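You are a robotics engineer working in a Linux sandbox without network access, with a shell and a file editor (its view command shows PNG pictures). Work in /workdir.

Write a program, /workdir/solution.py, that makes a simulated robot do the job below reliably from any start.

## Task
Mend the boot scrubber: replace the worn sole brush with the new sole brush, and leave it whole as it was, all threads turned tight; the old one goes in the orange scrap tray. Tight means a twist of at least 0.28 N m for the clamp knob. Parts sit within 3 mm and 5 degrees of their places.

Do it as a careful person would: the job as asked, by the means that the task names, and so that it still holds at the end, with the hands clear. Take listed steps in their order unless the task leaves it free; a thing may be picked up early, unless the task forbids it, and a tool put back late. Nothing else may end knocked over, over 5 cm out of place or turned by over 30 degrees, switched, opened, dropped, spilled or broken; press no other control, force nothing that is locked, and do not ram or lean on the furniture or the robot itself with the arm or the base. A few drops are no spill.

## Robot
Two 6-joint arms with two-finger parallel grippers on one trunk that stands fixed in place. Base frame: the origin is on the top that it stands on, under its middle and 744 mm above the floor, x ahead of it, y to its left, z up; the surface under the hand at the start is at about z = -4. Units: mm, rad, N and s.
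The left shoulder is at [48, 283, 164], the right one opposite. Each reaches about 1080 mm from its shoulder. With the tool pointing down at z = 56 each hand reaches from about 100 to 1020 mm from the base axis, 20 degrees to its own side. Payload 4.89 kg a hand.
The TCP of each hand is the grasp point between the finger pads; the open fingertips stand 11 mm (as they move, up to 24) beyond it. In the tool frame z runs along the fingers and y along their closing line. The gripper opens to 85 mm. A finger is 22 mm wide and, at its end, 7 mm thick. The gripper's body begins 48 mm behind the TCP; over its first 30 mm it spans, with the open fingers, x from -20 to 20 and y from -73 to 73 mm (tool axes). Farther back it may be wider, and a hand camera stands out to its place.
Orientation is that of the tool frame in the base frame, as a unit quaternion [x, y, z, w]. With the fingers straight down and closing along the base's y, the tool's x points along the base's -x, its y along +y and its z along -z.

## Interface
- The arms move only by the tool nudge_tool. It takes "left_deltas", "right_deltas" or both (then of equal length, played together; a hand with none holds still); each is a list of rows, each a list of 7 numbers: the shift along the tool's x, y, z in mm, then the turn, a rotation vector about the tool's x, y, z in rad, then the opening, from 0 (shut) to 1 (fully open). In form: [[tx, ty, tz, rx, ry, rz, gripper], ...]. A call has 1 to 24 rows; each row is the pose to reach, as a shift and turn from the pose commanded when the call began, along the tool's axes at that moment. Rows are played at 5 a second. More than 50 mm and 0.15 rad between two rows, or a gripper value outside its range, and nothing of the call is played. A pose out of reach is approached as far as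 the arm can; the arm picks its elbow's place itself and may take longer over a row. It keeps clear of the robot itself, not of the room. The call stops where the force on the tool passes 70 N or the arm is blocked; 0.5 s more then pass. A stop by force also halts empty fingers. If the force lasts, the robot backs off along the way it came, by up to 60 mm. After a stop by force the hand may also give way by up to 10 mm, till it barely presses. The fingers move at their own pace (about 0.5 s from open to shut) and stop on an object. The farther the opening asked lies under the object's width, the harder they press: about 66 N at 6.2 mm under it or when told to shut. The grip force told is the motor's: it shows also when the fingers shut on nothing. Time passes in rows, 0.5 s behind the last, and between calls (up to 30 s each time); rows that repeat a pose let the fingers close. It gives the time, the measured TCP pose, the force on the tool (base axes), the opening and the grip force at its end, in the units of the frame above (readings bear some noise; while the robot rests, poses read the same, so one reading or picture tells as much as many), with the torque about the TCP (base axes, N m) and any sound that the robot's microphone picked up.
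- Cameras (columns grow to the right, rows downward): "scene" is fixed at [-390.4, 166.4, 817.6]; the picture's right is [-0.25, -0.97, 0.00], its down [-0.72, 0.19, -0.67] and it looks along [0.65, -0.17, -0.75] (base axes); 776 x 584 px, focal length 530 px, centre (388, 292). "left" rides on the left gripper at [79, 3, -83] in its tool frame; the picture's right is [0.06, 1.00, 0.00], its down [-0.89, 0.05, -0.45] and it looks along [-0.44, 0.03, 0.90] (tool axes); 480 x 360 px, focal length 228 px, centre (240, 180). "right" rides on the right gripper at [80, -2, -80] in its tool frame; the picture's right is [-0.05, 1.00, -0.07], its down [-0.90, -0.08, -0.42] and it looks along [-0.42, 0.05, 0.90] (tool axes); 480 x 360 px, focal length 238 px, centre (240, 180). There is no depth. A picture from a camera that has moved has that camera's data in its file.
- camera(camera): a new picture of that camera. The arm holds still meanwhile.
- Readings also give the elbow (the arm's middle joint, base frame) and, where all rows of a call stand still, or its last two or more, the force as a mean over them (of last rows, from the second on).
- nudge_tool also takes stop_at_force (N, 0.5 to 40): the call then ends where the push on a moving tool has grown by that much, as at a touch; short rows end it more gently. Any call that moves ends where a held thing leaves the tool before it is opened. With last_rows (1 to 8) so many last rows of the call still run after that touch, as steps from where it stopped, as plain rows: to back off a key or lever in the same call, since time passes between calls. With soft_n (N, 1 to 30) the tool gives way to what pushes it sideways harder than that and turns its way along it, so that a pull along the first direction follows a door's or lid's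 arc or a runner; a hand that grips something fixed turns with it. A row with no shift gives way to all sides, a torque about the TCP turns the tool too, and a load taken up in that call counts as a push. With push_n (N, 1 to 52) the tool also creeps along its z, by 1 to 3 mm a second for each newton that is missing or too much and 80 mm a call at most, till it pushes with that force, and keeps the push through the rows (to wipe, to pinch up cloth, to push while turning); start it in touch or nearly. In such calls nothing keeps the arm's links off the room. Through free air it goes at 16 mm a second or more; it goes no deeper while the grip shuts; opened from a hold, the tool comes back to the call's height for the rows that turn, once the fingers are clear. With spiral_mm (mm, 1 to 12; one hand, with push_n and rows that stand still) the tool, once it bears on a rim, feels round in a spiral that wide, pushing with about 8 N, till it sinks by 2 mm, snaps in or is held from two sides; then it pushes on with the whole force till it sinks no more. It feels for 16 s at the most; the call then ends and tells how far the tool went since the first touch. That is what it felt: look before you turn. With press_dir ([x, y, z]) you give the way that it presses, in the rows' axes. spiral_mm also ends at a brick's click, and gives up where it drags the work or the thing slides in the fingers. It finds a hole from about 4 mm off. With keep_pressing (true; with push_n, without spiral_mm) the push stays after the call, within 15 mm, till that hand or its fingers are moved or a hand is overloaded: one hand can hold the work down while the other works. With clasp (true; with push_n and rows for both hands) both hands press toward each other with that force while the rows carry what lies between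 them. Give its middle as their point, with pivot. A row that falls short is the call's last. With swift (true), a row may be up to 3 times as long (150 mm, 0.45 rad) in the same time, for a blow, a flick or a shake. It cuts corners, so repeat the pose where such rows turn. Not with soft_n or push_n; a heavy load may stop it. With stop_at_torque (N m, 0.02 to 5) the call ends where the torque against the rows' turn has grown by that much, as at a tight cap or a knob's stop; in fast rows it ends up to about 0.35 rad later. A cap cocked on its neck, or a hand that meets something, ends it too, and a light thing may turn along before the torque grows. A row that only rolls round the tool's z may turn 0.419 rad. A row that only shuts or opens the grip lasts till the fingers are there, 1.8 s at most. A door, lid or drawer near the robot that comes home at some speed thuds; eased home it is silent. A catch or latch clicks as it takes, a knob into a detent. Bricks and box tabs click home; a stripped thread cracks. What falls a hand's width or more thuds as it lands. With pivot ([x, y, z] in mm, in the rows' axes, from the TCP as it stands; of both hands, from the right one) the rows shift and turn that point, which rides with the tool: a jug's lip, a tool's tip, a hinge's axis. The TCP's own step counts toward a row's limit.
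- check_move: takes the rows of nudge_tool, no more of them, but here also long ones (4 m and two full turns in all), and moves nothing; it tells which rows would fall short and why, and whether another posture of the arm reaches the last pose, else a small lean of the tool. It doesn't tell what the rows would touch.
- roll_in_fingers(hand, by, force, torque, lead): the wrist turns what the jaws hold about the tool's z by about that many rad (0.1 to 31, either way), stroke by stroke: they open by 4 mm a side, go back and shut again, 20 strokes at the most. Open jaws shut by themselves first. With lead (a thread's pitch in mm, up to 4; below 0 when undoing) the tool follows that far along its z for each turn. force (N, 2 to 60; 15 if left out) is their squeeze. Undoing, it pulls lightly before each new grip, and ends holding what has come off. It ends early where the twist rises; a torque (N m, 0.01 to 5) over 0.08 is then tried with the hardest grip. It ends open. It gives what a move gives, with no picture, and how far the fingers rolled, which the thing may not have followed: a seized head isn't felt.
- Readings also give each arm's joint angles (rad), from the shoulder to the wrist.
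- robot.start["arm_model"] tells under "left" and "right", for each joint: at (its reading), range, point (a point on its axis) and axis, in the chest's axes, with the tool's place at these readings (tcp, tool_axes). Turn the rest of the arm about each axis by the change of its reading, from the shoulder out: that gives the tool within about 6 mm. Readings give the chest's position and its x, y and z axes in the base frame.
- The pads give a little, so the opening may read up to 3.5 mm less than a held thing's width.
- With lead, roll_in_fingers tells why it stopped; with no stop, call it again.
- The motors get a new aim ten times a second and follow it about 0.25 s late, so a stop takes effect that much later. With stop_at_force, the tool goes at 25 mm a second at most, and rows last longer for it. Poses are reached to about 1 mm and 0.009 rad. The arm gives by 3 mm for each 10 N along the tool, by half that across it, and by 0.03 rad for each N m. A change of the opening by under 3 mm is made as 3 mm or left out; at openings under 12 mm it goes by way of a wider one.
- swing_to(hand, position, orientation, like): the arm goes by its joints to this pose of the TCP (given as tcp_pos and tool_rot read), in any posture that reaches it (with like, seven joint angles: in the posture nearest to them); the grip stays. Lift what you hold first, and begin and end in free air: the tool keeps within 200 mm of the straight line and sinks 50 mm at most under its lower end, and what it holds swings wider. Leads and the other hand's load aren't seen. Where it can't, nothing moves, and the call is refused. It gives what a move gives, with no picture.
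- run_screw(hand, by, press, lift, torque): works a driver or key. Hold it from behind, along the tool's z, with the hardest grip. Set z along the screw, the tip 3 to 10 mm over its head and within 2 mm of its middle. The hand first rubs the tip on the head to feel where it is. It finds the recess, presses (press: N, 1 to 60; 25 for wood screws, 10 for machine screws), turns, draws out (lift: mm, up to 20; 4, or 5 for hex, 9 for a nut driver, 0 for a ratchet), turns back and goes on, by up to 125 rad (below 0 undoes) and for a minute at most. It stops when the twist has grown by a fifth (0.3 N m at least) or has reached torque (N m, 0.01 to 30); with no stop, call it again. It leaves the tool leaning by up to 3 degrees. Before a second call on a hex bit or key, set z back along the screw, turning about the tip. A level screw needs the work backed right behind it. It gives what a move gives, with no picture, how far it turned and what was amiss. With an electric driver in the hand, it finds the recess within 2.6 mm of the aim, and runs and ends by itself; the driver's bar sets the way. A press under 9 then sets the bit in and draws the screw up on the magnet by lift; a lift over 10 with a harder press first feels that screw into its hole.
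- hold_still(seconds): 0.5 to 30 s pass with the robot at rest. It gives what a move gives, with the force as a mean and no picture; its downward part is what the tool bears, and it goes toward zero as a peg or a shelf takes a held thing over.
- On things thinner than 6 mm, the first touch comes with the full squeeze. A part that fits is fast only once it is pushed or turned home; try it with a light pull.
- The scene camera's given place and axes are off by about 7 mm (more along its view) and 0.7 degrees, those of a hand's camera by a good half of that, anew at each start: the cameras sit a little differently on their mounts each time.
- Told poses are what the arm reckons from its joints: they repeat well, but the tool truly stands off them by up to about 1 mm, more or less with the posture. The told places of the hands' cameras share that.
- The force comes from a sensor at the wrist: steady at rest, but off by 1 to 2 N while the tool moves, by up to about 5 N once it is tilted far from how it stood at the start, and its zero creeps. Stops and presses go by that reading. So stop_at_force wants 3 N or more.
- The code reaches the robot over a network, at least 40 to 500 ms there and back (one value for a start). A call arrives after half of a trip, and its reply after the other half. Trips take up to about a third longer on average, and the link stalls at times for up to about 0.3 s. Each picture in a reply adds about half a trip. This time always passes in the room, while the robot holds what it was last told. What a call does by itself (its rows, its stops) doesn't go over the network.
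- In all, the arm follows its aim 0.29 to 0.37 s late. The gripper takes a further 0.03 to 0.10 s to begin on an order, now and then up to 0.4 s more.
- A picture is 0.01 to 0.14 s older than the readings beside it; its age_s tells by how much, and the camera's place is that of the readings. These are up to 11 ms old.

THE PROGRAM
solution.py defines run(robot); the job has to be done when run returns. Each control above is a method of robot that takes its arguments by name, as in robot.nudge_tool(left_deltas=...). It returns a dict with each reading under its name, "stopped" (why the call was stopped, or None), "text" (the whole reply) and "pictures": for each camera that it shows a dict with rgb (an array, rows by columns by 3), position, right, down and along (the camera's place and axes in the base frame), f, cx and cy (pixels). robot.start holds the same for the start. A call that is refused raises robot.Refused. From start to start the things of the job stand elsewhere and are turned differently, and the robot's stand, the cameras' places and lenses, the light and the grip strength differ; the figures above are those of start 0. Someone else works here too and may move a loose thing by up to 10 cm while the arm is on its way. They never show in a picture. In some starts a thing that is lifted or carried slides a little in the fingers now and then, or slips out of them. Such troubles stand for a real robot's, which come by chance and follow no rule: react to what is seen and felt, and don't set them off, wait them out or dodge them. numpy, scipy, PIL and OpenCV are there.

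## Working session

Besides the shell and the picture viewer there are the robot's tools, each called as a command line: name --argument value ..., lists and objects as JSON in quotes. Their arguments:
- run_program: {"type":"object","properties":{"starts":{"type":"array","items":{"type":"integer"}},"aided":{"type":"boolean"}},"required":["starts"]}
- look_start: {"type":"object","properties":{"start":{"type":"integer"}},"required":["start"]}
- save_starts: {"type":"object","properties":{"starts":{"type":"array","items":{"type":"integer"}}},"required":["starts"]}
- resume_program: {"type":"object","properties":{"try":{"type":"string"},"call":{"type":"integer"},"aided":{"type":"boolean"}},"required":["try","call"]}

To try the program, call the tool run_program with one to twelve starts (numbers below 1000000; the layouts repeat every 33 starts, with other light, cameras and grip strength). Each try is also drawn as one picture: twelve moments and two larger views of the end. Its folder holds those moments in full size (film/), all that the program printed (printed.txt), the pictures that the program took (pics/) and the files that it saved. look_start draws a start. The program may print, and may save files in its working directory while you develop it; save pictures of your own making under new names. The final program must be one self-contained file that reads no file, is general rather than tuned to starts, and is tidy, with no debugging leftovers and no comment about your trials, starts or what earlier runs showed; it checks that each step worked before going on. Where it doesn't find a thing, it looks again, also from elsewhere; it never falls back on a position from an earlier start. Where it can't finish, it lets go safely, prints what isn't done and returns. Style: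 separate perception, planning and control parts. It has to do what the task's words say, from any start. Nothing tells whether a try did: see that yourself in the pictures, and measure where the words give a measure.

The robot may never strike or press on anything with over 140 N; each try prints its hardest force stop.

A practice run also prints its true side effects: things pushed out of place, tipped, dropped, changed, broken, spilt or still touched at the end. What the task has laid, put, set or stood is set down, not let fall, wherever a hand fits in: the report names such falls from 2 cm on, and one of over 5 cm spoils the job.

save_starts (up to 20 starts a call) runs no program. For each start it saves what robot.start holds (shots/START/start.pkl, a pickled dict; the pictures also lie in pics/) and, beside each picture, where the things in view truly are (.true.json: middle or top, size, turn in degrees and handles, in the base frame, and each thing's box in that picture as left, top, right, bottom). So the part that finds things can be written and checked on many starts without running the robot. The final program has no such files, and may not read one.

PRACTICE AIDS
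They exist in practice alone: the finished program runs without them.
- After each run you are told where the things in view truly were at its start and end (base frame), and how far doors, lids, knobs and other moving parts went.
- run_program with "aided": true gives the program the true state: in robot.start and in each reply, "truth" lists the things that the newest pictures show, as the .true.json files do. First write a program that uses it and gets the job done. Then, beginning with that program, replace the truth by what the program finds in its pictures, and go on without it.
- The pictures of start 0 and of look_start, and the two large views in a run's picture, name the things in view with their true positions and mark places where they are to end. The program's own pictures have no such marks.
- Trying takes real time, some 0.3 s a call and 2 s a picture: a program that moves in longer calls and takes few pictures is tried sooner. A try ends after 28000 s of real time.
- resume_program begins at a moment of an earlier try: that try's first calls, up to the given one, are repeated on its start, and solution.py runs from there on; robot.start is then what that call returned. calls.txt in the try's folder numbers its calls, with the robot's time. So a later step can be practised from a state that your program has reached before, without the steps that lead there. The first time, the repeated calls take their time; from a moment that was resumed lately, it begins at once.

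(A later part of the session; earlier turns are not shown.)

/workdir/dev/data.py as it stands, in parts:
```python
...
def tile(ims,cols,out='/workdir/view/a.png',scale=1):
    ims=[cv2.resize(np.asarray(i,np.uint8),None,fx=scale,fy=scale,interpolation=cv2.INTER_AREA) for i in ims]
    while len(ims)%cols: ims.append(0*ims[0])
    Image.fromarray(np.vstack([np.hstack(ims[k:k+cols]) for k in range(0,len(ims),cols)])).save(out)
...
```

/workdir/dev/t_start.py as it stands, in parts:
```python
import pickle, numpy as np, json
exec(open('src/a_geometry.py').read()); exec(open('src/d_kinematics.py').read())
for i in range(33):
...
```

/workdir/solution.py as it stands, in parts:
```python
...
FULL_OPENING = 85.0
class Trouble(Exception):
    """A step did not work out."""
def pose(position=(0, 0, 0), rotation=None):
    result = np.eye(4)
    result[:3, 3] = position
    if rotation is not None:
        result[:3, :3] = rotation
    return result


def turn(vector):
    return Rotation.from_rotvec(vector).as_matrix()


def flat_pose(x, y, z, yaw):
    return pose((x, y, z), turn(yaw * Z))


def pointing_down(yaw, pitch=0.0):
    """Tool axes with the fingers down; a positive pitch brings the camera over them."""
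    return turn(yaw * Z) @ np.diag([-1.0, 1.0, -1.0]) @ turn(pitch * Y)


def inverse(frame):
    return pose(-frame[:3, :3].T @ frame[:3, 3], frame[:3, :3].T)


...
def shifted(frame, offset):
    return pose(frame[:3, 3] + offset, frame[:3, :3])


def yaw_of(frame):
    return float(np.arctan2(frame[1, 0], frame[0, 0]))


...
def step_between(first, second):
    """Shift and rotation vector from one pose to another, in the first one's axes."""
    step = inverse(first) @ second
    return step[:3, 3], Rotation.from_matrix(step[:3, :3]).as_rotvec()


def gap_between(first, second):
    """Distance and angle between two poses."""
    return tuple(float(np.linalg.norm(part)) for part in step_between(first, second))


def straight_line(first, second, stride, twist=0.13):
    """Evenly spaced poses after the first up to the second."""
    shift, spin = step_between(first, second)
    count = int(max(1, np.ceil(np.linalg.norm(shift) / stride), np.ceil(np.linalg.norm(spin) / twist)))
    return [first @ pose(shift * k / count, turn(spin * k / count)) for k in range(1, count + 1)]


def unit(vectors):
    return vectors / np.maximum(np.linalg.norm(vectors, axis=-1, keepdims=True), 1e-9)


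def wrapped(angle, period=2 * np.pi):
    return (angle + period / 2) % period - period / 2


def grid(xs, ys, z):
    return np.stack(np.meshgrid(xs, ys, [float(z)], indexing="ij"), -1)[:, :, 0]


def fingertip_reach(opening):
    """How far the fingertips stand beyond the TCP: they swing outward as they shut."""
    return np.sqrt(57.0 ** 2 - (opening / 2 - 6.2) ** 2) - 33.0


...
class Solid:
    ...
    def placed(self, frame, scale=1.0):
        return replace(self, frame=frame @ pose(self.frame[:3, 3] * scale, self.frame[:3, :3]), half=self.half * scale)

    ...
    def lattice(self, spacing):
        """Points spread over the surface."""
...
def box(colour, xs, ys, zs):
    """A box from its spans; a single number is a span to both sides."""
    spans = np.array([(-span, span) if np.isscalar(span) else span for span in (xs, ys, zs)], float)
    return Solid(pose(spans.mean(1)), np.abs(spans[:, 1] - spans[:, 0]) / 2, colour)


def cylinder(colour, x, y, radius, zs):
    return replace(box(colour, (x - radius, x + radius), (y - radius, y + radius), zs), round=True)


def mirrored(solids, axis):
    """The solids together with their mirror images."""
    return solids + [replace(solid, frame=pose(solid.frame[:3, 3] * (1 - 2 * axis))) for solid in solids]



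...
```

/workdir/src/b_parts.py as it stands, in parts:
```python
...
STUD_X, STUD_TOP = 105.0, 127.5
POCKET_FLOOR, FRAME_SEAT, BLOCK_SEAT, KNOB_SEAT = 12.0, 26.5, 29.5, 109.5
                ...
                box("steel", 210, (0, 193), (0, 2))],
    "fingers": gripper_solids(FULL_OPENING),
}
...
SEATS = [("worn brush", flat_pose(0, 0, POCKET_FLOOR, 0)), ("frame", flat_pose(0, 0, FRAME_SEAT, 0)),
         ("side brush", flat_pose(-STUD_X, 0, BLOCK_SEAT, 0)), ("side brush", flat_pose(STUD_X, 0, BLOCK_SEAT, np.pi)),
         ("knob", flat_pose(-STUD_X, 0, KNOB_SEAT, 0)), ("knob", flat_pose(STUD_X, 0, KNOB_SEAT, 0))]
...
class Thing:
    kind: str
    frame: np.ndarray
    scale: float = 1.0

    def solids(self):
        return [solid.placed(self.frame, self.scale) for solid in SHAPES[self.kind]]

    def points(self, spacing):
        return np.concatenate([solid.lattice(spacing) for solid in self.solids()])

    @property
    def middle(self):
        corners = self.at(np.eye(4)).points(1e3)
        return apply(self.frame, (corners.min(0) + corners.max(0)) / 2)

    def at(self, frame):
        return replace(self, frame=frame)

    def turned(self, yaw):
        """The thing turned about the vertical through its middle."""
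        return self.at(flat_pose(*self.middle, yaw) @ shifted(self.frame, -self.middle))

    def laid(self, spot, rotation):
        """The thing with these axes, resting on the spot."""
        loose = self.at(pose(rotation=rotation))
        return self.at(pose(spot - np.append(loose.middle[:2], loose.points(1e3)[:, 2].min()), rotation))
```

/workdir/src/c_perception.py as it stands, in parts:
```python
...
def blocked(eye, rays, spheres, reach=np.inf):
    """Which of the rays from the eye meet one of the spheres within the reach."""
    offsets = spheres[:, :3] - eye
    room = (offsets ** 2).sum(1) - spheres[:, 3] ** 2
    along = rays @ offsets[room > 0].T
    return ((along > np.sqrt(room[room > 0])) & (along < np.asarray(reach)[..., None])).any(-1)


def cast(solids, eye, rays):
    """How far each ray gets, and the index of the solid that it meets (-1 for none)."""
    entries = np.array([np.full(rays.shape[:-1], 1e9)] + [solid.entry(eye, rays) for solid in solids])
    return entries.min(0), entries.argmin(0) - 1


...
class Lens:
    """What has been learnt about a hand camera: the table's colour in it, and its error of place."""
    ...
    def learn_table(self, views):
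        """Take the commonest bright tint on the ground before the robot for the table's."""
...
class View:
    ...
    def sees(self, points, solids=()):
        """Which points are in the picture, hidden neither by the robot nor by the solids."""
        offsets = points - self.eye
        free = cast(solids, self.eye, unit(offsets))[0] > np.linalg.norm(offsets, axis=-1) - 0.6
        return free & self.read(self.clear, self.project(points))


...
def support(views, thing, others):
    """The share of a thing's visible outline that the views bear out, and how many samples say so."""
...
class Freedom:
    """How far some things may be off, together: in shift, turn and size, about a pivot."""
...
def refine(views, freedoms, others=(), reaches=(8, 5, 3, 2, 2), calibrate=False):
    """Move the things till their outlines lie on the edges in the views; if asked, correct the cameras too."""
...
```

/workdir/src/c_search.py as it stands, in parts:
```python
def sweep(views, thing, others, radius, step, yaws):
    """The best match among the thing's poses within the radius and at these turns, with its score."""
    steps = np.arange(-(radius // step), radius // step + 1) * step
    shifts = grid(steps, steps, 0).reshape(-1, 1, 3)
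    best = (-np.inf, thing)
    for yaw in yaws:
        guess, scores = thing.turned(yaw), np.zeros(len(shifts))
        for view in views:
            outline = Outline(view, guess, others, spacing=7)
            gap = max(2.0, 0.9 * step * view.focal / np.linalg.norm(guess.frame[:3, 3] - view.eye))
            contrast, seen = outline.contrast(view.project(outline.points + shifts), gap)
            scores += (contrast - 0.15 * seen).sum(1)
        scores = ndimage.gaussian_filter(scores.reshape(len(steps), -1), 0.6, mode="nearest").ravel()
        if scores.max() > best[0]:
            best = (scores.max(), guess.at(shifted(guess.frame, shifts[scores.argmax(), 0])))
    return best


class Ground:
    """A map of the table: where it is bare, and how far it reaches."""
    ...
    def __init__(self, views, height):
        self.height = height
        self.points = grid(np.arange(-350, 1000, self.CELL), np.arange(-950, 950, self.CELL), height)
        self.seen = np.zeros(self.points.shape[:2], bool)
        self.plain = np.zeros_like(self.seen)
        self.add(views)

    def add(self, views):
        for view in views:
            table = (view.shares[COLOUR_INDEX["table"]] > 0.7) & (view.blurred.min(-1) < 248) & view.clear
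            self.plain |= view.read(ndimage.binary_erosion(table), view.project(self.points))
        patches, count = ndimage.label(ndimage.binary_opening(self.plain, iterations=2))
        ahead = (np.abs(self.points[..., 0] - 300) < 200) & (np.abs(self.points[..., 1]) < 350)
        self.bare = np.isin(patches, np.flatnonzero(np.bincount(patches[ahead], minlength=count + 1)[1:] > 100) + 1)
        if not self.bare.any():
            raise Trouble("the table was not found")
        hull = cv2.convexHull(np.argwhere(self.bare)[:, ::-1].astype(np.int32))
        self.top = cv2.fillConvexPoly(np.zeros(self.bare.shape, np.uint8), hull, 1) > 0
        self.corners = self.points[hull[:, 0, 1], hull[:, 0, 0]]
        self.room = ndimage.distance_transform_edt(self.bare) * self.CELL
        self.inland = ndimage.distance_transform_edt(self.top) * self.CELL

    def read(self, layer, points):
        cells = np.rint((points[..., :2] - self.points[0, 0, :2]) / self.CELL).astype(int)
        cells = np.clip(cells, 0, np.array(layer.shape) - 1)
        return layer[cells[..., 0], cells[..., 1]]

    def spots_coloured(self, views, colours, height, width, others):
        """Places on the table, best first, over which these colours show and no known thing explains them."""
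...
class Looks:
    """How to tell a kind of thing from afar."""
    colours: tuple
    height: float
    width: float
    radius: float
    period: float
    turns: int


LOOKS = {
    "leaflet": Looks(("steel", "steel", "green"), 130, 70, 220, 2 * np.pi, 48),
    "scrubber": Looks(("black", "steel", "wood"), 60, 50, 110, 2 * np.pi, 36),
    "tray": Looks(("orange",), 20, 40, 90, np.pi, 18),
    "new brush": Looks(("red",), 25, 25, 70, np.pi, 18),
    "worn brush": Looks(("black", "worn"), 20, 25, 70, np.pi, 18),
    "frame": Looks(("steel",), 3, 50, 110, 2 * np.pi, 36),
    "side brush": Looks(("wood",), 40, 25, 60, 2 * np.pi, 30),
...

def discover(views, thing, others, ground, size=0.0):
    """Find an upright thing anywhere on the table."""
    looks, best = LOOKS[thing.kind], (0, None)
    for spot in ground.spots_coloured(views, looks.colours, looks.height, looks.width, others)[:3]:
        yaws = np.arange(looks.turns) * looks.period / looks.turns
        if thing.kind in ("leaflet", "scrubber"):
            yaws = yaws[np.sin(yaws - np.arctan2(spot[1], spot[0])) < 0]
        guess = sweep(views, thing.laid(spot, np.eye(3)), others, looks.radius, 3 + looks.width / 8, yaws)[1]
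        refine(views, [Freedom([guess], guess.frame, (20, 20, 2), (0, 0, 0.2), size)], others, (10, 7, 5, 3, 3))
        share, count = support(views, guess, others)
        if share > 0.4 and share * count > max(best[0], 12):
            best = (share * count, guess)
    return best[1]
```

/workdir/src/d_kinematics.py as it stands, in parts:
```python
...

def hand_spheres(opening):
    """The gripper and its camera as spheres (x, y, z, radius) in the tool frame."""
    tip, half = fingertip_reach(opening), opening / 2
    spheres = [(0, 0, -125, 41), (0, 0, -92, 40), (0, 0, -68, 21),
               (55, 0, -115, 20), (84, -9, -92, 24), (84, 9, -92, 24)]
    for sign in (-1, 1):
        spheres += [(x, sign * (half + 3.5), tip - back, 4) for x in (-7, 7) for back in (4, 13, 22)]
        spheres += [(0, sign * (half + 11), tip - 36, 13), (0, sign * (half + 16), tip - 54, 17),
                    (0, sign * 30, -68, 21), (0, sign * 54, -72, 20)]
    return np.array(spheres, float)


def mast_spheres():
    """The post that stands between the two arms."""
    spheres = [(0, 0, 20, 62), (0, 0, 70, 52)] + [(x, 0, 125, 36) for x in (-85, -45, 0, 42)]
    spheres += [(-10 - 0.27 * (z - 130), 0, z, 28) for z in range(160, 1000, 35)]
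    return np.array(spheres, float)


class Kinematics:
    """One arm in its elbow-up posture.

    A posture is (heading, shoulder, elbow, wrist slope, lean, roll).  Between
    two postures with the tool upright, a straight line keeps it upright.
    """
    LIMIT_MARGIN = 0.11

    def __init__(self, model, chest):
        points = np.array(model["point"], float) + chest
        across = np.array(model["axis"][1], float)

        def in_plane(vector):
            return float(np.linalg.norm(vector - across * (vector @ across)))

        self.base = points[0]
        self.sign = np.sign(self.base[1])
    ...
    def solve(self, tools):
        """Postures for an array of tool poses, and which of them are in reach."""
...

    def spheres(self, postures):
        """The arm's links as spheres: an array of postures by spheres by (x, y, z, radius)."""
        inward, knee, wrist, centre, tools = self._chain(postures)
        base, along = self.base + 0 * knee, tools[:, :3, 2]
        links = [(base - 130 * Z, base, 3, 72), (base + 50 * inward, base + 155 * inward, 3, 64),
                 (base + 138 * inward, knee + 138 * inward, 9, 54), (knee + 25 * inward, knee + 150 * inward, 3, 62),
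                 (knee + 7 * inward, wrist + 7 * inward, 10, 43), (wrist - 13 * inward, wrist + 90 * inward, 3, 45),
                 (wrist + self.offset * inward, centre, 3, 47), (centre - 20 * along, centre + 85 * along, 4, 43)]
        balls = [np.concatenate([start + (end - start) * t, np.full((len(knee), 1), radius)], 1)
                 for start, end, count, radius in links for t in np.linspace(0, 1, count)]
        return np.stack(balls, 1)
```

View /workdir/view/a.png

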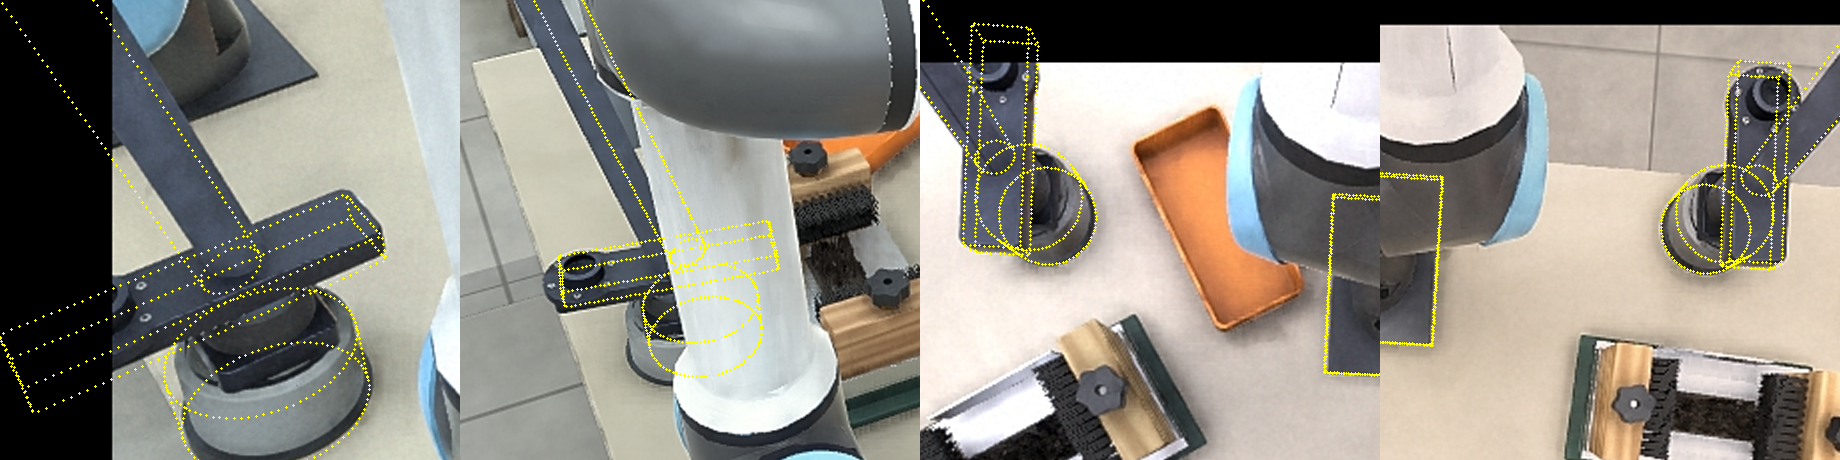

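```bash
cd /workdir
python3 - <<'E'
s=open('src/b_parts.py').read()
s=s.replace('''    "fingers": gripper''','''    "mast": [cylinder("robot", 0, 0, 55, (-10, 45)), cylinder("robot", 0, 0, 44, (45, 86)),
             box("robot", (-132, 74), 27, (86, 105)),
             cylinder("robot", 0, 0, 22, (0, 900)).placed(pose((-4, 0, 104), turn(-0.24 * Y)))]
    + mirrored([box("robot", (-46, 166), (314, 526), (-14, -12))], Y),
    "fingers": gripper''')
s=s.replace('''    scale: float = 1.0

    def solids''','''    scale: float = 1.0
    seat: np.ndarray = None

    def solids''')
open('src/b_parts.py','w').write(s)

s=open('src/d_kinematics.py').read()
a=s.index('def hand_spheres'); b=s.index('class Kinematics')
s=s[:a]+'''def hand_spheres(opening):
    """The gripper and its camera as spheres (x, y, z, radius) in the tool frame."""
    tip, half = fingertip_reach(opening), opening / 2
    finger = [(x, half + 3.8, tip - 4, 3.9) for x in (-7, 7)]
    finger += [(x, half + 6.7, tip - back, 6.7) for x in (-4.5, 4.5) for back in (13, 24, 35)]
    finger += [(x, half + 8, tip - 47, 10) for x in (-10, 10)]
    finger += [(0, half + 23, tip - 54, 13), (0, 0.6 * half + 36, -54, 14), (0, 0.25 * half + 47, -72, 18),
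               (0, 0.4 * half + 16, -62, 20)]
    body = [(0, 0, -75, 24), (0, 0, -100, 40), (0, 0, -130, 42), (55, 0, -115, 20), (84, -9, -92, 24), (84, 9, -92, 24)]
    return np.concatenate([finger, np.multiply(finger, (1, -1, 1, 1)), body])


def sphere_gaps(moving, still):
    """For each set of moving spheres, the least gap to the still ones."""
    distances = np.linalg.norm(moving[..., :, None, :3] - still[..., None, :, :3], axis=-1)
    return (distances - moving[..., :, None, 3] - still[..., None, :, 3]).min((-1, -2))


'''+s[b:]
s=s.replace('''    def spheres(self, postures):
        """The arm's links as spheres: an array of postures by spheres by (x, y, z, radius)."""''','''    def spheres(self, postures, carried):
        """For each posture the spheres of the links, followed by the carried ones (given in the tool frame)."""''')
s=s.replace('''        return np.stack(balls, 1)
''','''        centres = np.einsum("pij,nj->pni", tools[:, :3, :3], carried[:, :3]) + tools[:, None, :3, 3]
        return np.hstack([np.stack(balls, 1), np.dstack([centres, np.tile(carried[:, 3], (len(tools), 1))])])


''')
s=s.replace('''    LIMIT_MARGIN = 0.11
''','''    LIMIT_MARGIN = 0.11
    COLUMN, UPPER_ARM, FOREARM, LINKS = 3, 15, 31, 38
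''')
open('src/d_kinematics.py','w').write(s)

s=open('src/c_search.py').read()
s=s.replace('''        self.seen = np.zeros(self.points.shape[:2], bool)
        self.plain = np.zeros_like(self.seen)
        self.add(views)

    def add(self, views):
        for view in views:''','''        plain = np.zeros(self.points.shape[:2], bool)
        for view in views:''').replace('self.plain','plain')
s=s.replace('''        self.corners = self.points[hull[:, 0, 1], hull[:, 0, 0]]
        self.room = ndimage.distance_transform_edt(self.bare) * self.CELL
        self.inland = ndimage.distance_transform_edt(self.top) * self.CELL

    def read(self, layer, points):
        cells = np.rint((points[..., :2] - self.points[0, 0, :2]) / self.CELL).astype(int)
        cells = np.clip(cells, 0, np.array(layer.shape) - 1)
        return layer[cells[..., 0], cells[..., 1]]
''','''
    def cells(self, points):
        cells = np.rint((points[..., :2] - self.points[0, 0, :2]) / self.CELL).astype(np.int32)
        return tuple(np.moveaxis(np.clip(cells, 0, np.int32(self.bare.shape) - 1), -1, 0))

    def footprints(self, things):
        covered = np.zeros(self.bare.shape, np.uint8)
        for solid in (solid for thing in things for solid in thing.solids()):
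            cv2.fillConvexPoly(covered, cv2.convexHull(np.column_stack(self.cells(solid.lattice(1e3))[::-1])), 1)
        return covered > 0

    def room(self, free):
        return ndimage.distance_transform_edt(free) * self.CELL
''')
s=s.replace('''        hull = cv2.convexHull(np.argwhere(self.bare)[:, ::-1].astype(np.int32))
        self.top = cv2.fillConvexPoly(np.zeros(self.bare.shape, np.uint8), hull, 1) > 0
''','''        hull = cv2.convexHull(np.float32(self.points[self.bare][:, :2]))[:, 0]
        sides = hull - np.roll(hull, 1, 0)
        yaws = np.radians(np.arange(-45, 45, 0.5))
        askew = wrapped(np.arctan2(sides[:, 1], sides[:, 0]) - yaws[:, None], np.pi / 2)
        axes = turn(Z * yaws[(np.exp(-(askew / 0.04) ** 2) @ np.linalg.norm(sides, axis=1)).argmax()])[:, :2]
        square = self.points @ axes
        low, high = square[self.bare].min(0), square[self.bare].max(0)
        self.top = ((square >= low) & (square <= high)).all(-1)
        self.backward, self.wall = axes[:, 0], high[0]
''')
a=s.index('def discover')
s=s[:a]
open('src/c_search.py','w').write(s)
E
cat > src/c_tracking.py <<'E'
def merit(views, thing, others):
    """How strongly the views speak for a thing; not above zero if they don't."""
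    share, count = support(views, thing, others)
    return (share - 0.5) * count - 6


class Scene:
    """What stands where: the table, the things on it, and those of them that make up the scrubber."""

    def __init__(self, views):
        for lens in {view.lens for view in views}:
            lens.learn_table([view for view in views if view.lens is lens])
        self.ground = Ground(views, TABLE_HEIGHT)
        self.things = [Thing("mast", np.eye(4))]
        leaflet, scrubber = Thing("leaflet", np.eye(4)), Thing("scrubber", np.eye(4))
        self.discover(views, leaflet, size=0.05)
        if not self.discover(views, scrubber, size=0.05):
            raise Trouble("the scrubber was not found")
        refine(views, [Freedom([scrubber], scrubber.frame, (20, 20, 8), (0, 0, 0.2), 0.05)], self.things,
               (14, 10, 6, 4, 3), calibrate=True)
        self.things.remove(scrubber)
        self.base = replace(scrubber, kind="base")
        self.assembly = [self.base] + [Thing(kind, np.eye(4), scrubber.scale, seat) for kind, seat in SEATS]
        for part in self.assembly[1:]:
            part.frame = self.seat_of(part)
        self.things += self.assembly
        self.ground.points[..., 2] = self.ground.height = self.base.frame[2, 3]

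    def seat_of(self, part):
        return self.base.frame @ pose(part.seat[:3, 3] * self.base.scale, part.seat[:3, :3])

    def besides(self, thing):
        return [other for other in self.things if other is not thing]

    def remove(self, thing):
        self.things = self.besides(thing)
        self.assembly = [part for part in self.assembly if part is not thing]

    def add(self, thing, frame):
        thing.frame = frame
        self.things = self.besides(thing) + [thing]

    def adopt_best(self, views, thing, guesses, size=0.0):
        """Refine the guesses and move the thing to the best one, if that is good enough."""
        others = self.besides(thing)
        for guess in guesses:
            pivot = pose(np.append(guess.middle[:2], guess.frame[2, 3]))
            refine(views, [Freedom([guess], pivot, (20, 20, 0.3), (0, 0, 0.2), size)], others, (10, 7, 5, 3, 2))
        merits = [merit(views, guess, others) for guess in guesses]
        if max(merits, default=0) <= 0:
            return False
        best = guesses[np.argmax(merits)]
        thing.scale = best.scale
        self.add(thing, best.frame)
        return True

    def hints(self, views, thing):
        looks = LOOKS[thing.kind]
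        return self.ground.spots_coloured(views, looks.colours, looks.height, looks.width, self.besides(thing))[:3]

    def discover(self, views, thing, size=0.0):
        """Look for a thing all over the table."""
        looks, guesses = LOOKS[thing.kind], []
        for spot in self.hints(views, thing):
            yaws = looks.yaws
            if thing.kind in ("leaflet", "scrubber"):
                yaws = yaws[np.sin(yaws - np.arctan2(spot[1], spot[0])) < 0]
            guesses.append(sweep(views, thing.laid(spot, np.eye(3)), self.besides(thing), looks.radius, looks.step, yaws))
        return self.adopt_best(views, thing, guesses, size)

    def track(self, views, thing):
        """Look for a thing where it was last seen, and round about."""
        if thing in self.assembly:
            self.track_assembly(views)
            return merit(views, thing, self.besides(thing)) > 0
        looks = LOOKS[thing.kind]
        moved = sweep(views, thing, self.besides(thing), 110, looks.step, looks.yaws)
        return self.adopt_best(views, thing, [replace(thing), moved])

    def track_assembly(self, views, held=(), calibrate=False):
        """Refit the base with the parts on it, each of which has some play."""
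        size, rise = (0.02, 5) if calibrate else (0, 0.3)
        freedoms = [Freedom(self.assembly, self.base.frame, (3, 3, rise), (0, 0, 0.02), size)]
        for part in self.assembly[1:]:
            if part.kind == "knob":
                part.frame = sweep(views, part, self.besides(part), 0, 1, LOOKS["knob"].yaws).frame
            freedoms.append(Freedom([part], part.frame, *PLAY[part.kind]))
        refine(views, freedoms, self.things + list(held), calibrate=calibrate)
        if calibrate:
            self.ground.points[..., 2] = self.ground.height = self.base.frame[2, 3]

    def track_held(self, view, thing):
        """Refit a thing that may have slid or turned between the pads."""
        refine([view], [Freedom([thing], view.tool, (5, 0.5, 3), (0.01, 0.1, 0.01))], self.things, (12, 8, 5, 3, 2))
        return merit([view], thing, self.things) > 0

    def hiding_places(self, views):
        """The middles of the largest parts of the table that none of the views shows."""
        ground = self.ground
        hidden = ground.top & ~ground.footprints(self.things)
        solids = [solid for thing in self.things for solid in thing.solids()]
        for view in views:
            hidden[hidden] = ~view.sees(ground.points[hidden] + 10 * Z, solids)
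        room = ground.room(hidden)
        peaks = (room == ndimage.maximum_filter(room, 31)) & (room > 12)
        return ground.points[peaks][np.argsort(-room[peaks])]


E
python3 - <<'E'
s=open('/workdir/src/c_search.py').read()
s=s.replace('''at these turns, with its score."""''','''at these turns."""''').replace("    return best\n","    return best[1]\n")
s=s.replace('''    turns: int
''','''    turns: int

    @property
    def yaws(self):
        return np.arange(self.turns) * self.period / self.turns

    @property
    def step(self):
        return 2 + self.width / 7
''')
s=s.rstrip()+'''

# How far a part can be shifted and turned from its seat while it is on the base.
PLAY = {
    "worn brush": ((0.5, 0.5, 0.2), (0, 0, 0.005)),
    "new brush": ((0.5, 0.5, 0.2), (0, 0, 0.005)),
    "frame": ((1, 1, 0.2), (0, 0, 0.01)),
    "side brush": ((1, 1, 0.2), (0, 0, 0.05)),
    "knob": ((0.3, 0.3, 2), (0, 0, 0.3)),
}
TABLE_HEIGHT = -4.0


'''
open('/workdir/src/c_search.py','w').write(s)
E
cat > src/d_planner.py <<'E'
@dataclass
class Handling:
    """How a kind of part is moved: its weight, the height from which it is approached, and how deep it sits."""
    weight: float
    hover: float
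    depth: float


HANDLING = {
    "knob": Handling(0.5, 50, STUD_TOP - KNOB_SEAT),
    "side brush": Handling(5.5, 125, STUD_TOP - BLOCK_SEAT),
    "frame": Handling(3.5, 135, STUD_TOP - FRAME_SEAT),
    "worn brush": Handling(2.5, 100, FRAME_SEAT - POCKET_FLOOR),
    "new brush": Handling(2.5, 100, FRAME_SEAT - POCKET_FLOOR),
}


@dataclass
class Grip:
    """A way to hold a thing: the tool's pose in the thing's frame, the width between the pads, and how awkward it is."""
    tool: np.ndarray
    width: float
    cost: float

    @property
    def opening(self):
        return self.width + 13


def grips_of(thing):
    """The ways to take an upright part from above."""
    scale = thing.scale

    def grip(x, y, tips, width, yaw, pitch, cost):
        rotation = pointing_down(yaw, pitch)
        lowest = np.array([x, y, tips + 11 * abs(np.sin(pitch))])
        return Grip(pose(lowest - rotation[:, 2] * fingertip_reach(width), rotation), width, cost)

    if thing.kind == "knob":
        return [grip(0, 0, 6 * scale, 39 * scale, yaw, 0, 0) for yaw in np.arange(12) * np.pi / 6]
    if thing.kind == "side brush":
        return [grip(0, 0, 63 * scale + 3, 38 * scale, yaw, pitch, 400 * abs(pitch))
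                for yaw in (-np.pi / 2, np.pi / 2) for pitch in (0, 0.25, -0.25)]
    if thing.kind == "frame":
        return [grip(x * scale, -68.5 * scale, 9 * scale, 3 * scale, yaw, pitch, 3 * abs(x) + 400 * abs(pitch))
                for x in (0, -16, 16, -32, 32, -48, 48) for yaw in (0, np.pi) for pitch in (0, 0.3, -0.3)]
    return [grip(x, 0, 2.5, 52 * scale, yaw, pitch, 5 * abs(x) + 400 * abs(pitch - 0.25))
            for x in (0, -20, 20) for yaw in (0, np.pi) for pitch in (0.25, 0, 0.5, -0.25)]


@dataclass
class Transfer:
    """A plan to move a part: which arm takes it how, and where it goes."""
    arm: object
    grip: Grip
    target: np.ndarray


class Planner:
    """Finds grips, places and routes that keep the arms clear of the scene and of each other."""
    TRAVEL_GAP = 14.0

    def __init__(self, scene, arms):
        self.scene, self.arms = scene, arms

    def rival(self, arm):
        return next(other for other in self.arms if other is not arm)

    def clearance(self, arm, tools, opening, load=None, touching=(), rival=None):
        """The least free gap at each tool pose.  The load (a thing in the tool frame) may meet the touching things."""
        kinematics, ground = arm.kinematics, self.scene.ground
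        balls, reached = arm.spheres(tools, opening, load)
        bare = kinematics.LINKS + len(hand_spheres(opening))
        if rival is None:
            rival = self.rival(arm).body()[:kinematics.COLUMN]
        gaps = [np.where(reached, np.inf, -np.inf), sphere_gaps(balls, rival) - 25,
                sphere_gaps(balls[:, kinematics.FOREARM:bare], balls[:, :kinematics.UPPER_ARM]) - 28,
                sphere_gaps(balls[:, kinematics.LINKS:], balls[:, :kinematics.FOREARM]) - 10]
        balls[:, :kinematics.LINKS, 3] += 10
        balls = balls[:, kinematics.COLUMN:]
        bare -= kinematics.COLUMN
        gaps.append((ground.wall - 10 - balls[..., :3] @ ground.backward - balls[..., 3]).min(1))
        gaps.append((balls[..., 2] - balls[..., 3] - ground.height)[:, :bare if touching else None].min(1))
        for thing in self.scene.things:
            near = balls[:, :bare] if thing in touching else balls
            gaps += [(solid.distance(near[..., :3]) - near[..., 3]).min(1) for solid in thing.solids()]
        return np.min(gaps, 0)

    def can_dip(self, arm, tool, hover, opening, load=None, touching=()):
        """Whether the hand can come straight down to this pose."""
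        tools = [shifted(tool, rise * Z) for rise in np.linspace(0, hover, 9)]
        return all(self.clearance(arm, some, opening, load, touching).min() > 0.5 for some in (tools[:1], tools[1:]))

    def effort(self, arm, tool):
        """How unwelcome a pose is to an arm: far from its base, near its wrist's limit, or close to its own upper arm."""
        roll = arm.kinematics.solve(tool)[0][0, 5]
        balls = arm.spheres(tool, FULL_OPENING)[0][0]
        squeeze = sphere_gaps(balls[Kinematics.LINKS:], balls[:Kinematics.UPPER_ARM])
        return (0.5 * np.linalg.norm(tool[:2, 3] - arm.kinematics.base[:2]) + 20 * abs(roll) + 300 * max(0, abs(roll) - 2.5)
                + 3 * max(0, 70 - squeeze))

    def pickups(self, part, arms):
        """The arms and grips that can lift the part where it is, the best first."""
        options = [(self.effort(arm, part.frame @ grip.tool) + grip.cost, arm, grip) for arm in arms for grip in grips_of(part)]
        touching = [part] + (self.scene.assembly if part in self.scene.assembly else self.scene.things[1:])
        for _, arm, grip in sorted(options, key=lambda option: option[0]):
            if self.can_dip(arm, part.frame @ grip.tool, HANDLING[part.kind].hover, grip.opening,
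                            part.at(inverse(grip.tool)), touching):
                yield arm, grip

    def delivery(self, arm, part, grip, targets, touching):
        """The first of the targets to which the arm can bring the part with this grip."""
        things, self.scene.things = self.scene.things, self.scene.besides(part)
        reached = arm.kinematics.solve([target @ grip.tool for target in targets])[1]
        found = next((target for target in itertools.compress(targets, reached) if self.can_dip(
            arm, target @ grip.tool, HANDLING[part.kind].hover, grip.opening - 4, part.at(inverse(grip.tool)), [part, *touching])), None)
        self.scene.things = things
        return found

    def transfer(self, part, targets, touching=()):
        for arm, grip in self.pickups(part, self.arms):
            target = self.delivery(arm, part, grip, targets, touching)
            if target is not None:
                return Transfer(arm, grip, target)
        return None

    def parking(self, part, near):
        """Poses on the bare table with room around them, the best first."""
        ground = self.scene.ground
        spaces = ground.room(~ground.footprints(self.scene.besides(part))), ground.room(ground.bare), ground.room(ground.top)
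        spots = ground.points[::5, ::5][ground.bare[::5, ::5]]
        options = []
        for yaw in np.arange(12) * np.pi / 6:
            laid = part.laid(np.zeros(3), turn(yaw * Z))
            apart, bare, inland = (space[ground.cells(spots[:, None] + laid.points(30))].min(1) for space in spaces)
            costs = np.linalg.norm(spots - near, axis=1) + 6 * np.maximum(75 - apart, 0) + 4 * np.maximum(70 - inland, 0)
            costs += 25 * abs(wrapped(yaw - yaw_of(part.frame)))
            options += [(costs[k], shifted(laid.frame, spots[k])) for k in np.flatnonzero((apart > 20) & (bare > 0) & (inland > 25))]
        options.sort(key=lambda option: option[0])
        return [options[k][1] for k in np.unique(np.geomspace(1, len(options) + 1, 150).astype(int))[:-1] - 1]

    def roll_range(self, arm, centre, opening):
        """The widest range of yaws, half a turn at most, through which the upright hand can roll about a point."""
        yaws = yaw_of(arm.kinematics.tools(arm.kinematics.solve(pose(centre, pointing_down(0)))[0] * [1, 1, 1, 1, 1, 0])[0])
        yaws = yaws + np.pi + np.arange(-28, 29) / 10
        free = self.clearance(arm, [pose(centre + 4 * Z, pointing_down(yaw)) for yaw in yaws], opening) > 6
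        room = ndimage.distance_transform_edt(np.pad(free, 1))[1:-1]
        half = min((room.max() - 1) / 10, 1.5)
        return yaws[room.argmax()] - half, yaws[room.argmax()] + half

    def route(self, arm, goal, opening, rival):
        """Tool poses that lead to the goal: up, round by the joints, and down.  None if there is no free way."""
        def least(tools):
            return self.clearance(arm, tools, opening, arm.load, rival=rival).min()

        def swing(first, second):
            ends = arm.kinematics.solve([first, second])[0]
            sweep_length = np.abs(ends[1] - ends[0]) @ [700, 500, 400, 300, 300, 150]
            return list(arm.kinematics.tools(np.linspace(*ends, int(sweep_length / 18) + 2)))

        start, chance = arm.aim, np.random.default_rng(0)
        top = max(start[2, 3], goal[2, 3])
        heights = [None] + [height for height in top + np.array([0, 40, 90, 150, 230, 320]) if height < max(top + 1, 480)]
        allowed = [min(self.TRAVEL_GAP, least([end]) - 2) for end in (start, goal)]
        for detours in (0, 25):
            for height in heights:
                first, last = (end if height is None else shifted(end, (height - end[2, 3]) * Z) for end in (start, goal))
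                up, down = straight_line(start, first, 15), straight_line(last, goal, 15)
                needed = min(self.TRAVEL_GAP, least([first, last]) - 2)
                if needed < 2 or least(up) < allowed[0] or least(down) < allowed[1]:
                    continue
                direct = swing(first, last)
                vias = [shifted(direct[len(direct) // 2], chance.normal(0, (130, 130, 40))) @ flat_pose(0, 0, 0, chance.normal(0, 0.8))
                        for _ in range(detours)]
                ways = (swing(first, via) + swing(via, last) for via in vias if least([via]) > needed) if detours else [direct]
                for way in ways:
                    if least(way[::4]) >= needed and least(way) >= needed:
                        return [up, way, down]
        return None

    def rests(self, arm):
        """Poses in which an arm waits, high up and more and more out of the way."""
        base, sign = arm.kinematics.base, arm.kinematics.sign
        for bearing in sign * np.array([-0.2, 0.3, 0.8, 1.3, 1.8]):
            rest = pose(np.append(base[:2], 400) + turn(bearing * Z) @ (300 * X), pointing_down(bearing - sign * np.pi / 2))
            if self.clearance(arm, [rest], FULL_OPENING, arm.load).min() > self.TRAVEL_GAP:
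                yield rest

    def journey(self, arm, goal, opening, reserved):
        """Routes for the other arm, which has to stay out of the reserved spheres, and then for this one."""
        other = self.rival(arm)
        for rest in [other.aim, *self.rests(other)]:
            waiting = other.spheres(rest, other.opening, other.load)[0][0]
            if sphere_gaps(waiting, reserved) < 40:
                continue
            aside = [] if rest is other.aim else self.route(other, rest, other.opening, arm.body())
            legs = None if aside is None else self.route(arm, goal, opening, waiting)
            if legs is not None:
                return aside, legs
        return None

    def viewpoints(self, arms, target, distance, yaws=np.arange(8) * np.pi / 4):
        """Arms and tool poses from which a hand camera sees the surroundings of a point, the best first."""
        around = target + 8 * Z + grid((-60, 0, 60), (-60, 0, 60), 0).reshape(-1, 3)
        solids = [solid for thing in self.scene.things for solid in thing.solids()]
        options = []
        for arm, yaw, pitch, scale in itertools.product(arms, yaws, (0.2, 0.55, -0.1), (1, 1.3)):
            rotation = pointing_down(yaw, pitch)
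            eye = target - rotation @ unit(np.array([-0.3, 0, 0.95])) * distance * scale
            tool = pose(eye - rotation @ (80, 0, -81), rotation)
            if self.clearance(arm, [tool], FULL_OPENING).min() > self.TRAVEL_GAP:
                rays, reach = unit(around - eye), np.linalg.norm(around - eye, axis=1)
                own = arm.spheres(tool, FULL_OPENING)[0][0, :Kinematics.FOREARM]
                hidden = blocked(eye, rays, own, reach) | (cast(solids, eye, rays)[0] < reach - 60)
                cost = 1500 * hidden.mean() + 300 * (scale + abs(pitch - 0.2)) + self.effort(arm, tool)
                options.append((cost, arm, tool, np.column_stack([np.linspace(eye, target, 8), np.linspace(0, 30, 8)])))
        return [option[1:] for option in sorted(options, key=lambda option: option[0])]


E
cat > src/e_arm.py <<'E'
# =============================================================================
# Control
# =============================================================================

class Link:
    """The robot together with its newest readings."""

    def __init__(self, robot):
        self.robot, self.readings = robot, dict(robot.start)

    def call(self, control, **arguments):
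        try:
            reply = getattr(self.robot, control)(**arguments)
        except self.robot.Refused as refusal:
            raise Trouble(f"the robot refused a move ({refusal})") from refusal
        self.readings.update(reply)
        return reply


class Arm:
    """One arm: where it was last told to be, what it holds, and its plain moves."""
    ROWS, STRIDE, TWIST, ROLL = 21, 46.0, 0.14, 0.41

    def __init__(self, link, side):
        self.link, self.side, self.lens = link, side, Lens()
        self.kinematics = Kinematics(link.readings["arm_model"][side], np.array(link.readings["chest position"]))
        self.aim, self.opening = self.tool, min(self.width, FULL_OPENING)
        self.load = None

    def reading(self, name):
        return np.array(self.link.readings[f"{self.side}_{name}"], float)

    @property
    def tool(self):
        return pose(self.reading("tcp_pos"), Rotation.from_quat(self.reading("tool_rot")).as_matrix())

    @property
    def width(self):
        return float(self.reading("width"))

    def spheres(self, tools, opening, load=None):
        """The spheres of the arm, hand and load at each tool pose, and which poses are in reach."""
        carried = hand_spheres(opening)
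        if load is not None:
            carried = np.concatenate([carried, np.pad(load.hull_points(), ((0, 0), (0, 1)), constant_values=1)])
        postures, reached = self.kinematics.solve(tools)
        return self.kinematics.spheres(postures, carried), reached

    def body(self):
        return self.spheres(self.tool, self.width, self.load)[0][0]

    def play(self, tools, openings=None, **options):
        """Play poses as the rows of one call.  Only the stops asked for in the options may end it early."""
        openings = np.broadcast_to(self.opening if openings is None else openings, len(tools))
        rows = [np.concatenate([*step_between(self.aim, tool), [np.clip(opening / FULL_OPENING, 0, 1)]]).tolist()
                for tool, opening in zip(tools, openings)]
        reply = self.link.call("nudge_tool", **{f"{self.side}_deltas": rows}, **options)
        stopped, short = reply["stopped"], "out of reach" in reply["text"]
        self.opening = float(openings[-1])
        self.aim = self.tool if stopped or short or "push_n" in options else tools[-1]
        if self.load is not None and "left the tool" in (stopped or ""):
            raise Trouble(f"the {self.load.kind} slipped out of the fingers")
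        if short or stopped and not options:
            raise Trouble(f"the {self.side} arm did not get where it was sent ({stopped or 'out of reach'})")
        return reply

    def follow(self, tools, opening=None, **options):
        """Play any number of poses; tell whether a stop ended them."""
        return any(self.play(tools[first:first + self.ROWS], opening, **options)["stopped"]
                   for first in range(0, len(tools), self.ROWS))

    def travel(self, legs, opening=None):
        """Follow finely spaced legs of a route in rows that are as long as allowed."""
        tools = [self.aim]
        for leg in legs:
            for tool, following in zip(leg, leg[1:] + [None]):
                ahead = (np.inf, np.inf) if following is None else gap_between(tools[-1], following)
                if (ahead[0] > self.STRIDE or ahead[1] > self.TWIST) and np.dot(gap_between(tools[-1], tool), (1, 100)) > 0.1:
                    tools += straight_line(tools[-1], tool, self.STRIDE, self.TWIST)
        self.follow(tools[1:], opening)

    def move(self, goal, opening=None, stride=30.0, **options):
        return self.follow(straight_line(self.aim, goal, stride, self.TWIST), opening, **options)

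    def settle(self, goal, opening=None):
        """Move through free air till the measured pose is the goal."""
        for _ in range(3):
            self.aim = self.tool
            self.move(goal, opening)
            distance, angle = gap_between(self.tool, goal)
            if distance < 0.6 and angle < 0.006:
                break

    def feel(self, rise, force, stride=5.0):
        """Move up or down till the push grows by the force; tell whether it did."""
        return self.move(shifted(self.aim, rise * Z), stride=stride, stop_at_force=force)

    def set_opening(self, opening):
        self.play([self.aim] * 2, opening)

    def steady_force(self):
        return np.array(self.play([self.aim] * 2)[f"{self.side}_mean force"])

    def rolled(self, angle, rise=0.0, stride=ROLL):
        """Poses that roll the tool anticlockwise, as seen from above, while it rises."""
        count = int(np.ceil(abs(angle) / stride))
        return [self.aim @ flat_pose(0, 0, -rise * k / count, -angle * k / count) for k in range(1, count + 1)]


def move_together(link, arms, goals):
    """Take both open hands in straight lines to their goals."""
    steps = [np.concatenate(step_between(arm.tool, goal)) for arm, goal in zip(arms, goals)]
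    count = max(len(straight_line(arm.tool, goal, Arm.STRIDE, Arm.TWIST)) for arm, goal in zip(arms, goals))
    reply = link.call("nudge_tool", **{f"{arm.side}_deltas": [(step * k / count).tolist() + [1.0] for k in range(1, count + 1)]
                                       for arm, step in zip(arms, steps)})
    for arm in arms:
        arm.aim, arm.opening = arm.tool, FULL_OPENING
    if reply["stopped"]:
        raise Trouble(f"the arms were stopped ({reply['stopped']})")


E
cat runs/016_start1/printed.txt | cut -c1-200 | sed -n '1,60p' | awk '{$3="";$4="";$5="";$6="";$7="";$8="";print}' | cut -c1-150 | tail -32; sed -n '/def run/,$p' runs/016_start1/solution.py
```

```text
chest position:      
chest axes:       [0.0, 0.0, 1.0]]
right t       [-0.2 0.3 -0.4] [ 0.001 -0.001 0.003] F [0.2, -0.3, 0.5] T [0.04, -0.01, 0.01] w 40.3 13.6
KNOB [249.0,      
MEAN {'right_mean      
right t       [-0.2 0.3 -0.5] [ 0.001 -0.002 -0.001] F [-0.1, -0.3, -0.1] T [0.06, -0.01, 0.02] w 40.3 14.0
KNOB [249.0,      
MEAN {'right_mean      
right t       [-0.2 0.3 -0.6] [-0.001 -0.002 0.003] F [-0.1, -0.3, 0.1] T [0.04, -0.03, 0.01] w 40.3 13.5
KNOB [249.0,      
MEAN {'right_mean      
right t       [-0.1 0. -0.8] [-0.002 -0.002 0.002] F [0.2, -0.5, 0.5] T [0.1, 0.02, 0.01] w 40.3 13.6
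KNOB [249.0,      
MEAN {'right_mean      
right t       [-0.1 0. -0.8] [-0.002 -0.002 -0. ] F [0.0, -0.6, 0.6] T [0.11, 0.01, 0.03] w 40.3 13.6
KNOB [249.0,      
MEAN {'right_mean      
right t       [-0.1 0. -0.8] [-0.002 -0.002 -0. ] F [-0.1, -0.3, 0.4] T [0.05, -0.02, 0.02] w 40.3 13.6
KNOB [249.0,      
MEAN {'right_mean      
right t       [-0.1 0. -0.8] [-0.002 -0.002 -0. ] F [0.5, -0.3, 0.4] T [0.05, 0.04, 0.02] w 40.3 13.8
KNOB [249.0,      
MEAN {'right_mean      
right t       [-0.1 0. -0.8] [-0.002 -0.002 -0.001] F [0.3, -0.3, 0.5] T [0.04, 0.03, 0.02] w 40.3 13.4
KNOB [249.0,      
MEAN {'right_mean      
right t       [-0.1 0. -0.8] [-0.002 -0.002 0. ] F [0.0, -0.1, 1.1] T [0.01, 0.0, 0.02] w 40.3 13.3
KNOB [249.0,      
MEAN {'right_mean      
right t       [-0.1 -0.1 -0.8] [-0.002 -0.002 0.001] F [0.5, -0.4, 0.4] T [0.08, 0.07, 0.02] w 40.3 13.7
KNOB [249.0,      
MEAN {'right_mean      
def run(robot):
    L=H(robot,'left'); R=H(robot,'right')
    R.look()
    yaw=np.arctan2(-R.R[1,0],-R.R[0,0])
    R.move([249.2,-169.5,139],down(yaw+1.5))
    roll(R,by=11.5,force=30,lead=1.25); kn(R.r)
    yaw=np.arctan2(-R.R[1,0],-R.R[0,0]); print(yaw)
    R.move([249.2,-169.5,137],down(0)); R.move(R=down(2))
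    R.move(g=37.5/85,hold=3); print(R.r['text'])
    for i in range(45):
        R.move(R=R.R@Rot.from_euler('z',0.5 if i<4 else 0.07).as_matrix(),hold=4); kn(R.r); print('MEAN',{k:v for k,v in R.r.items() if 'mean' in k and 'right' in k})
        if i>22: break
    r=robot.hold_still(seconds=1); print(r['text'])
    R.move(g=0.7,hold=3); kn(R.r)
```

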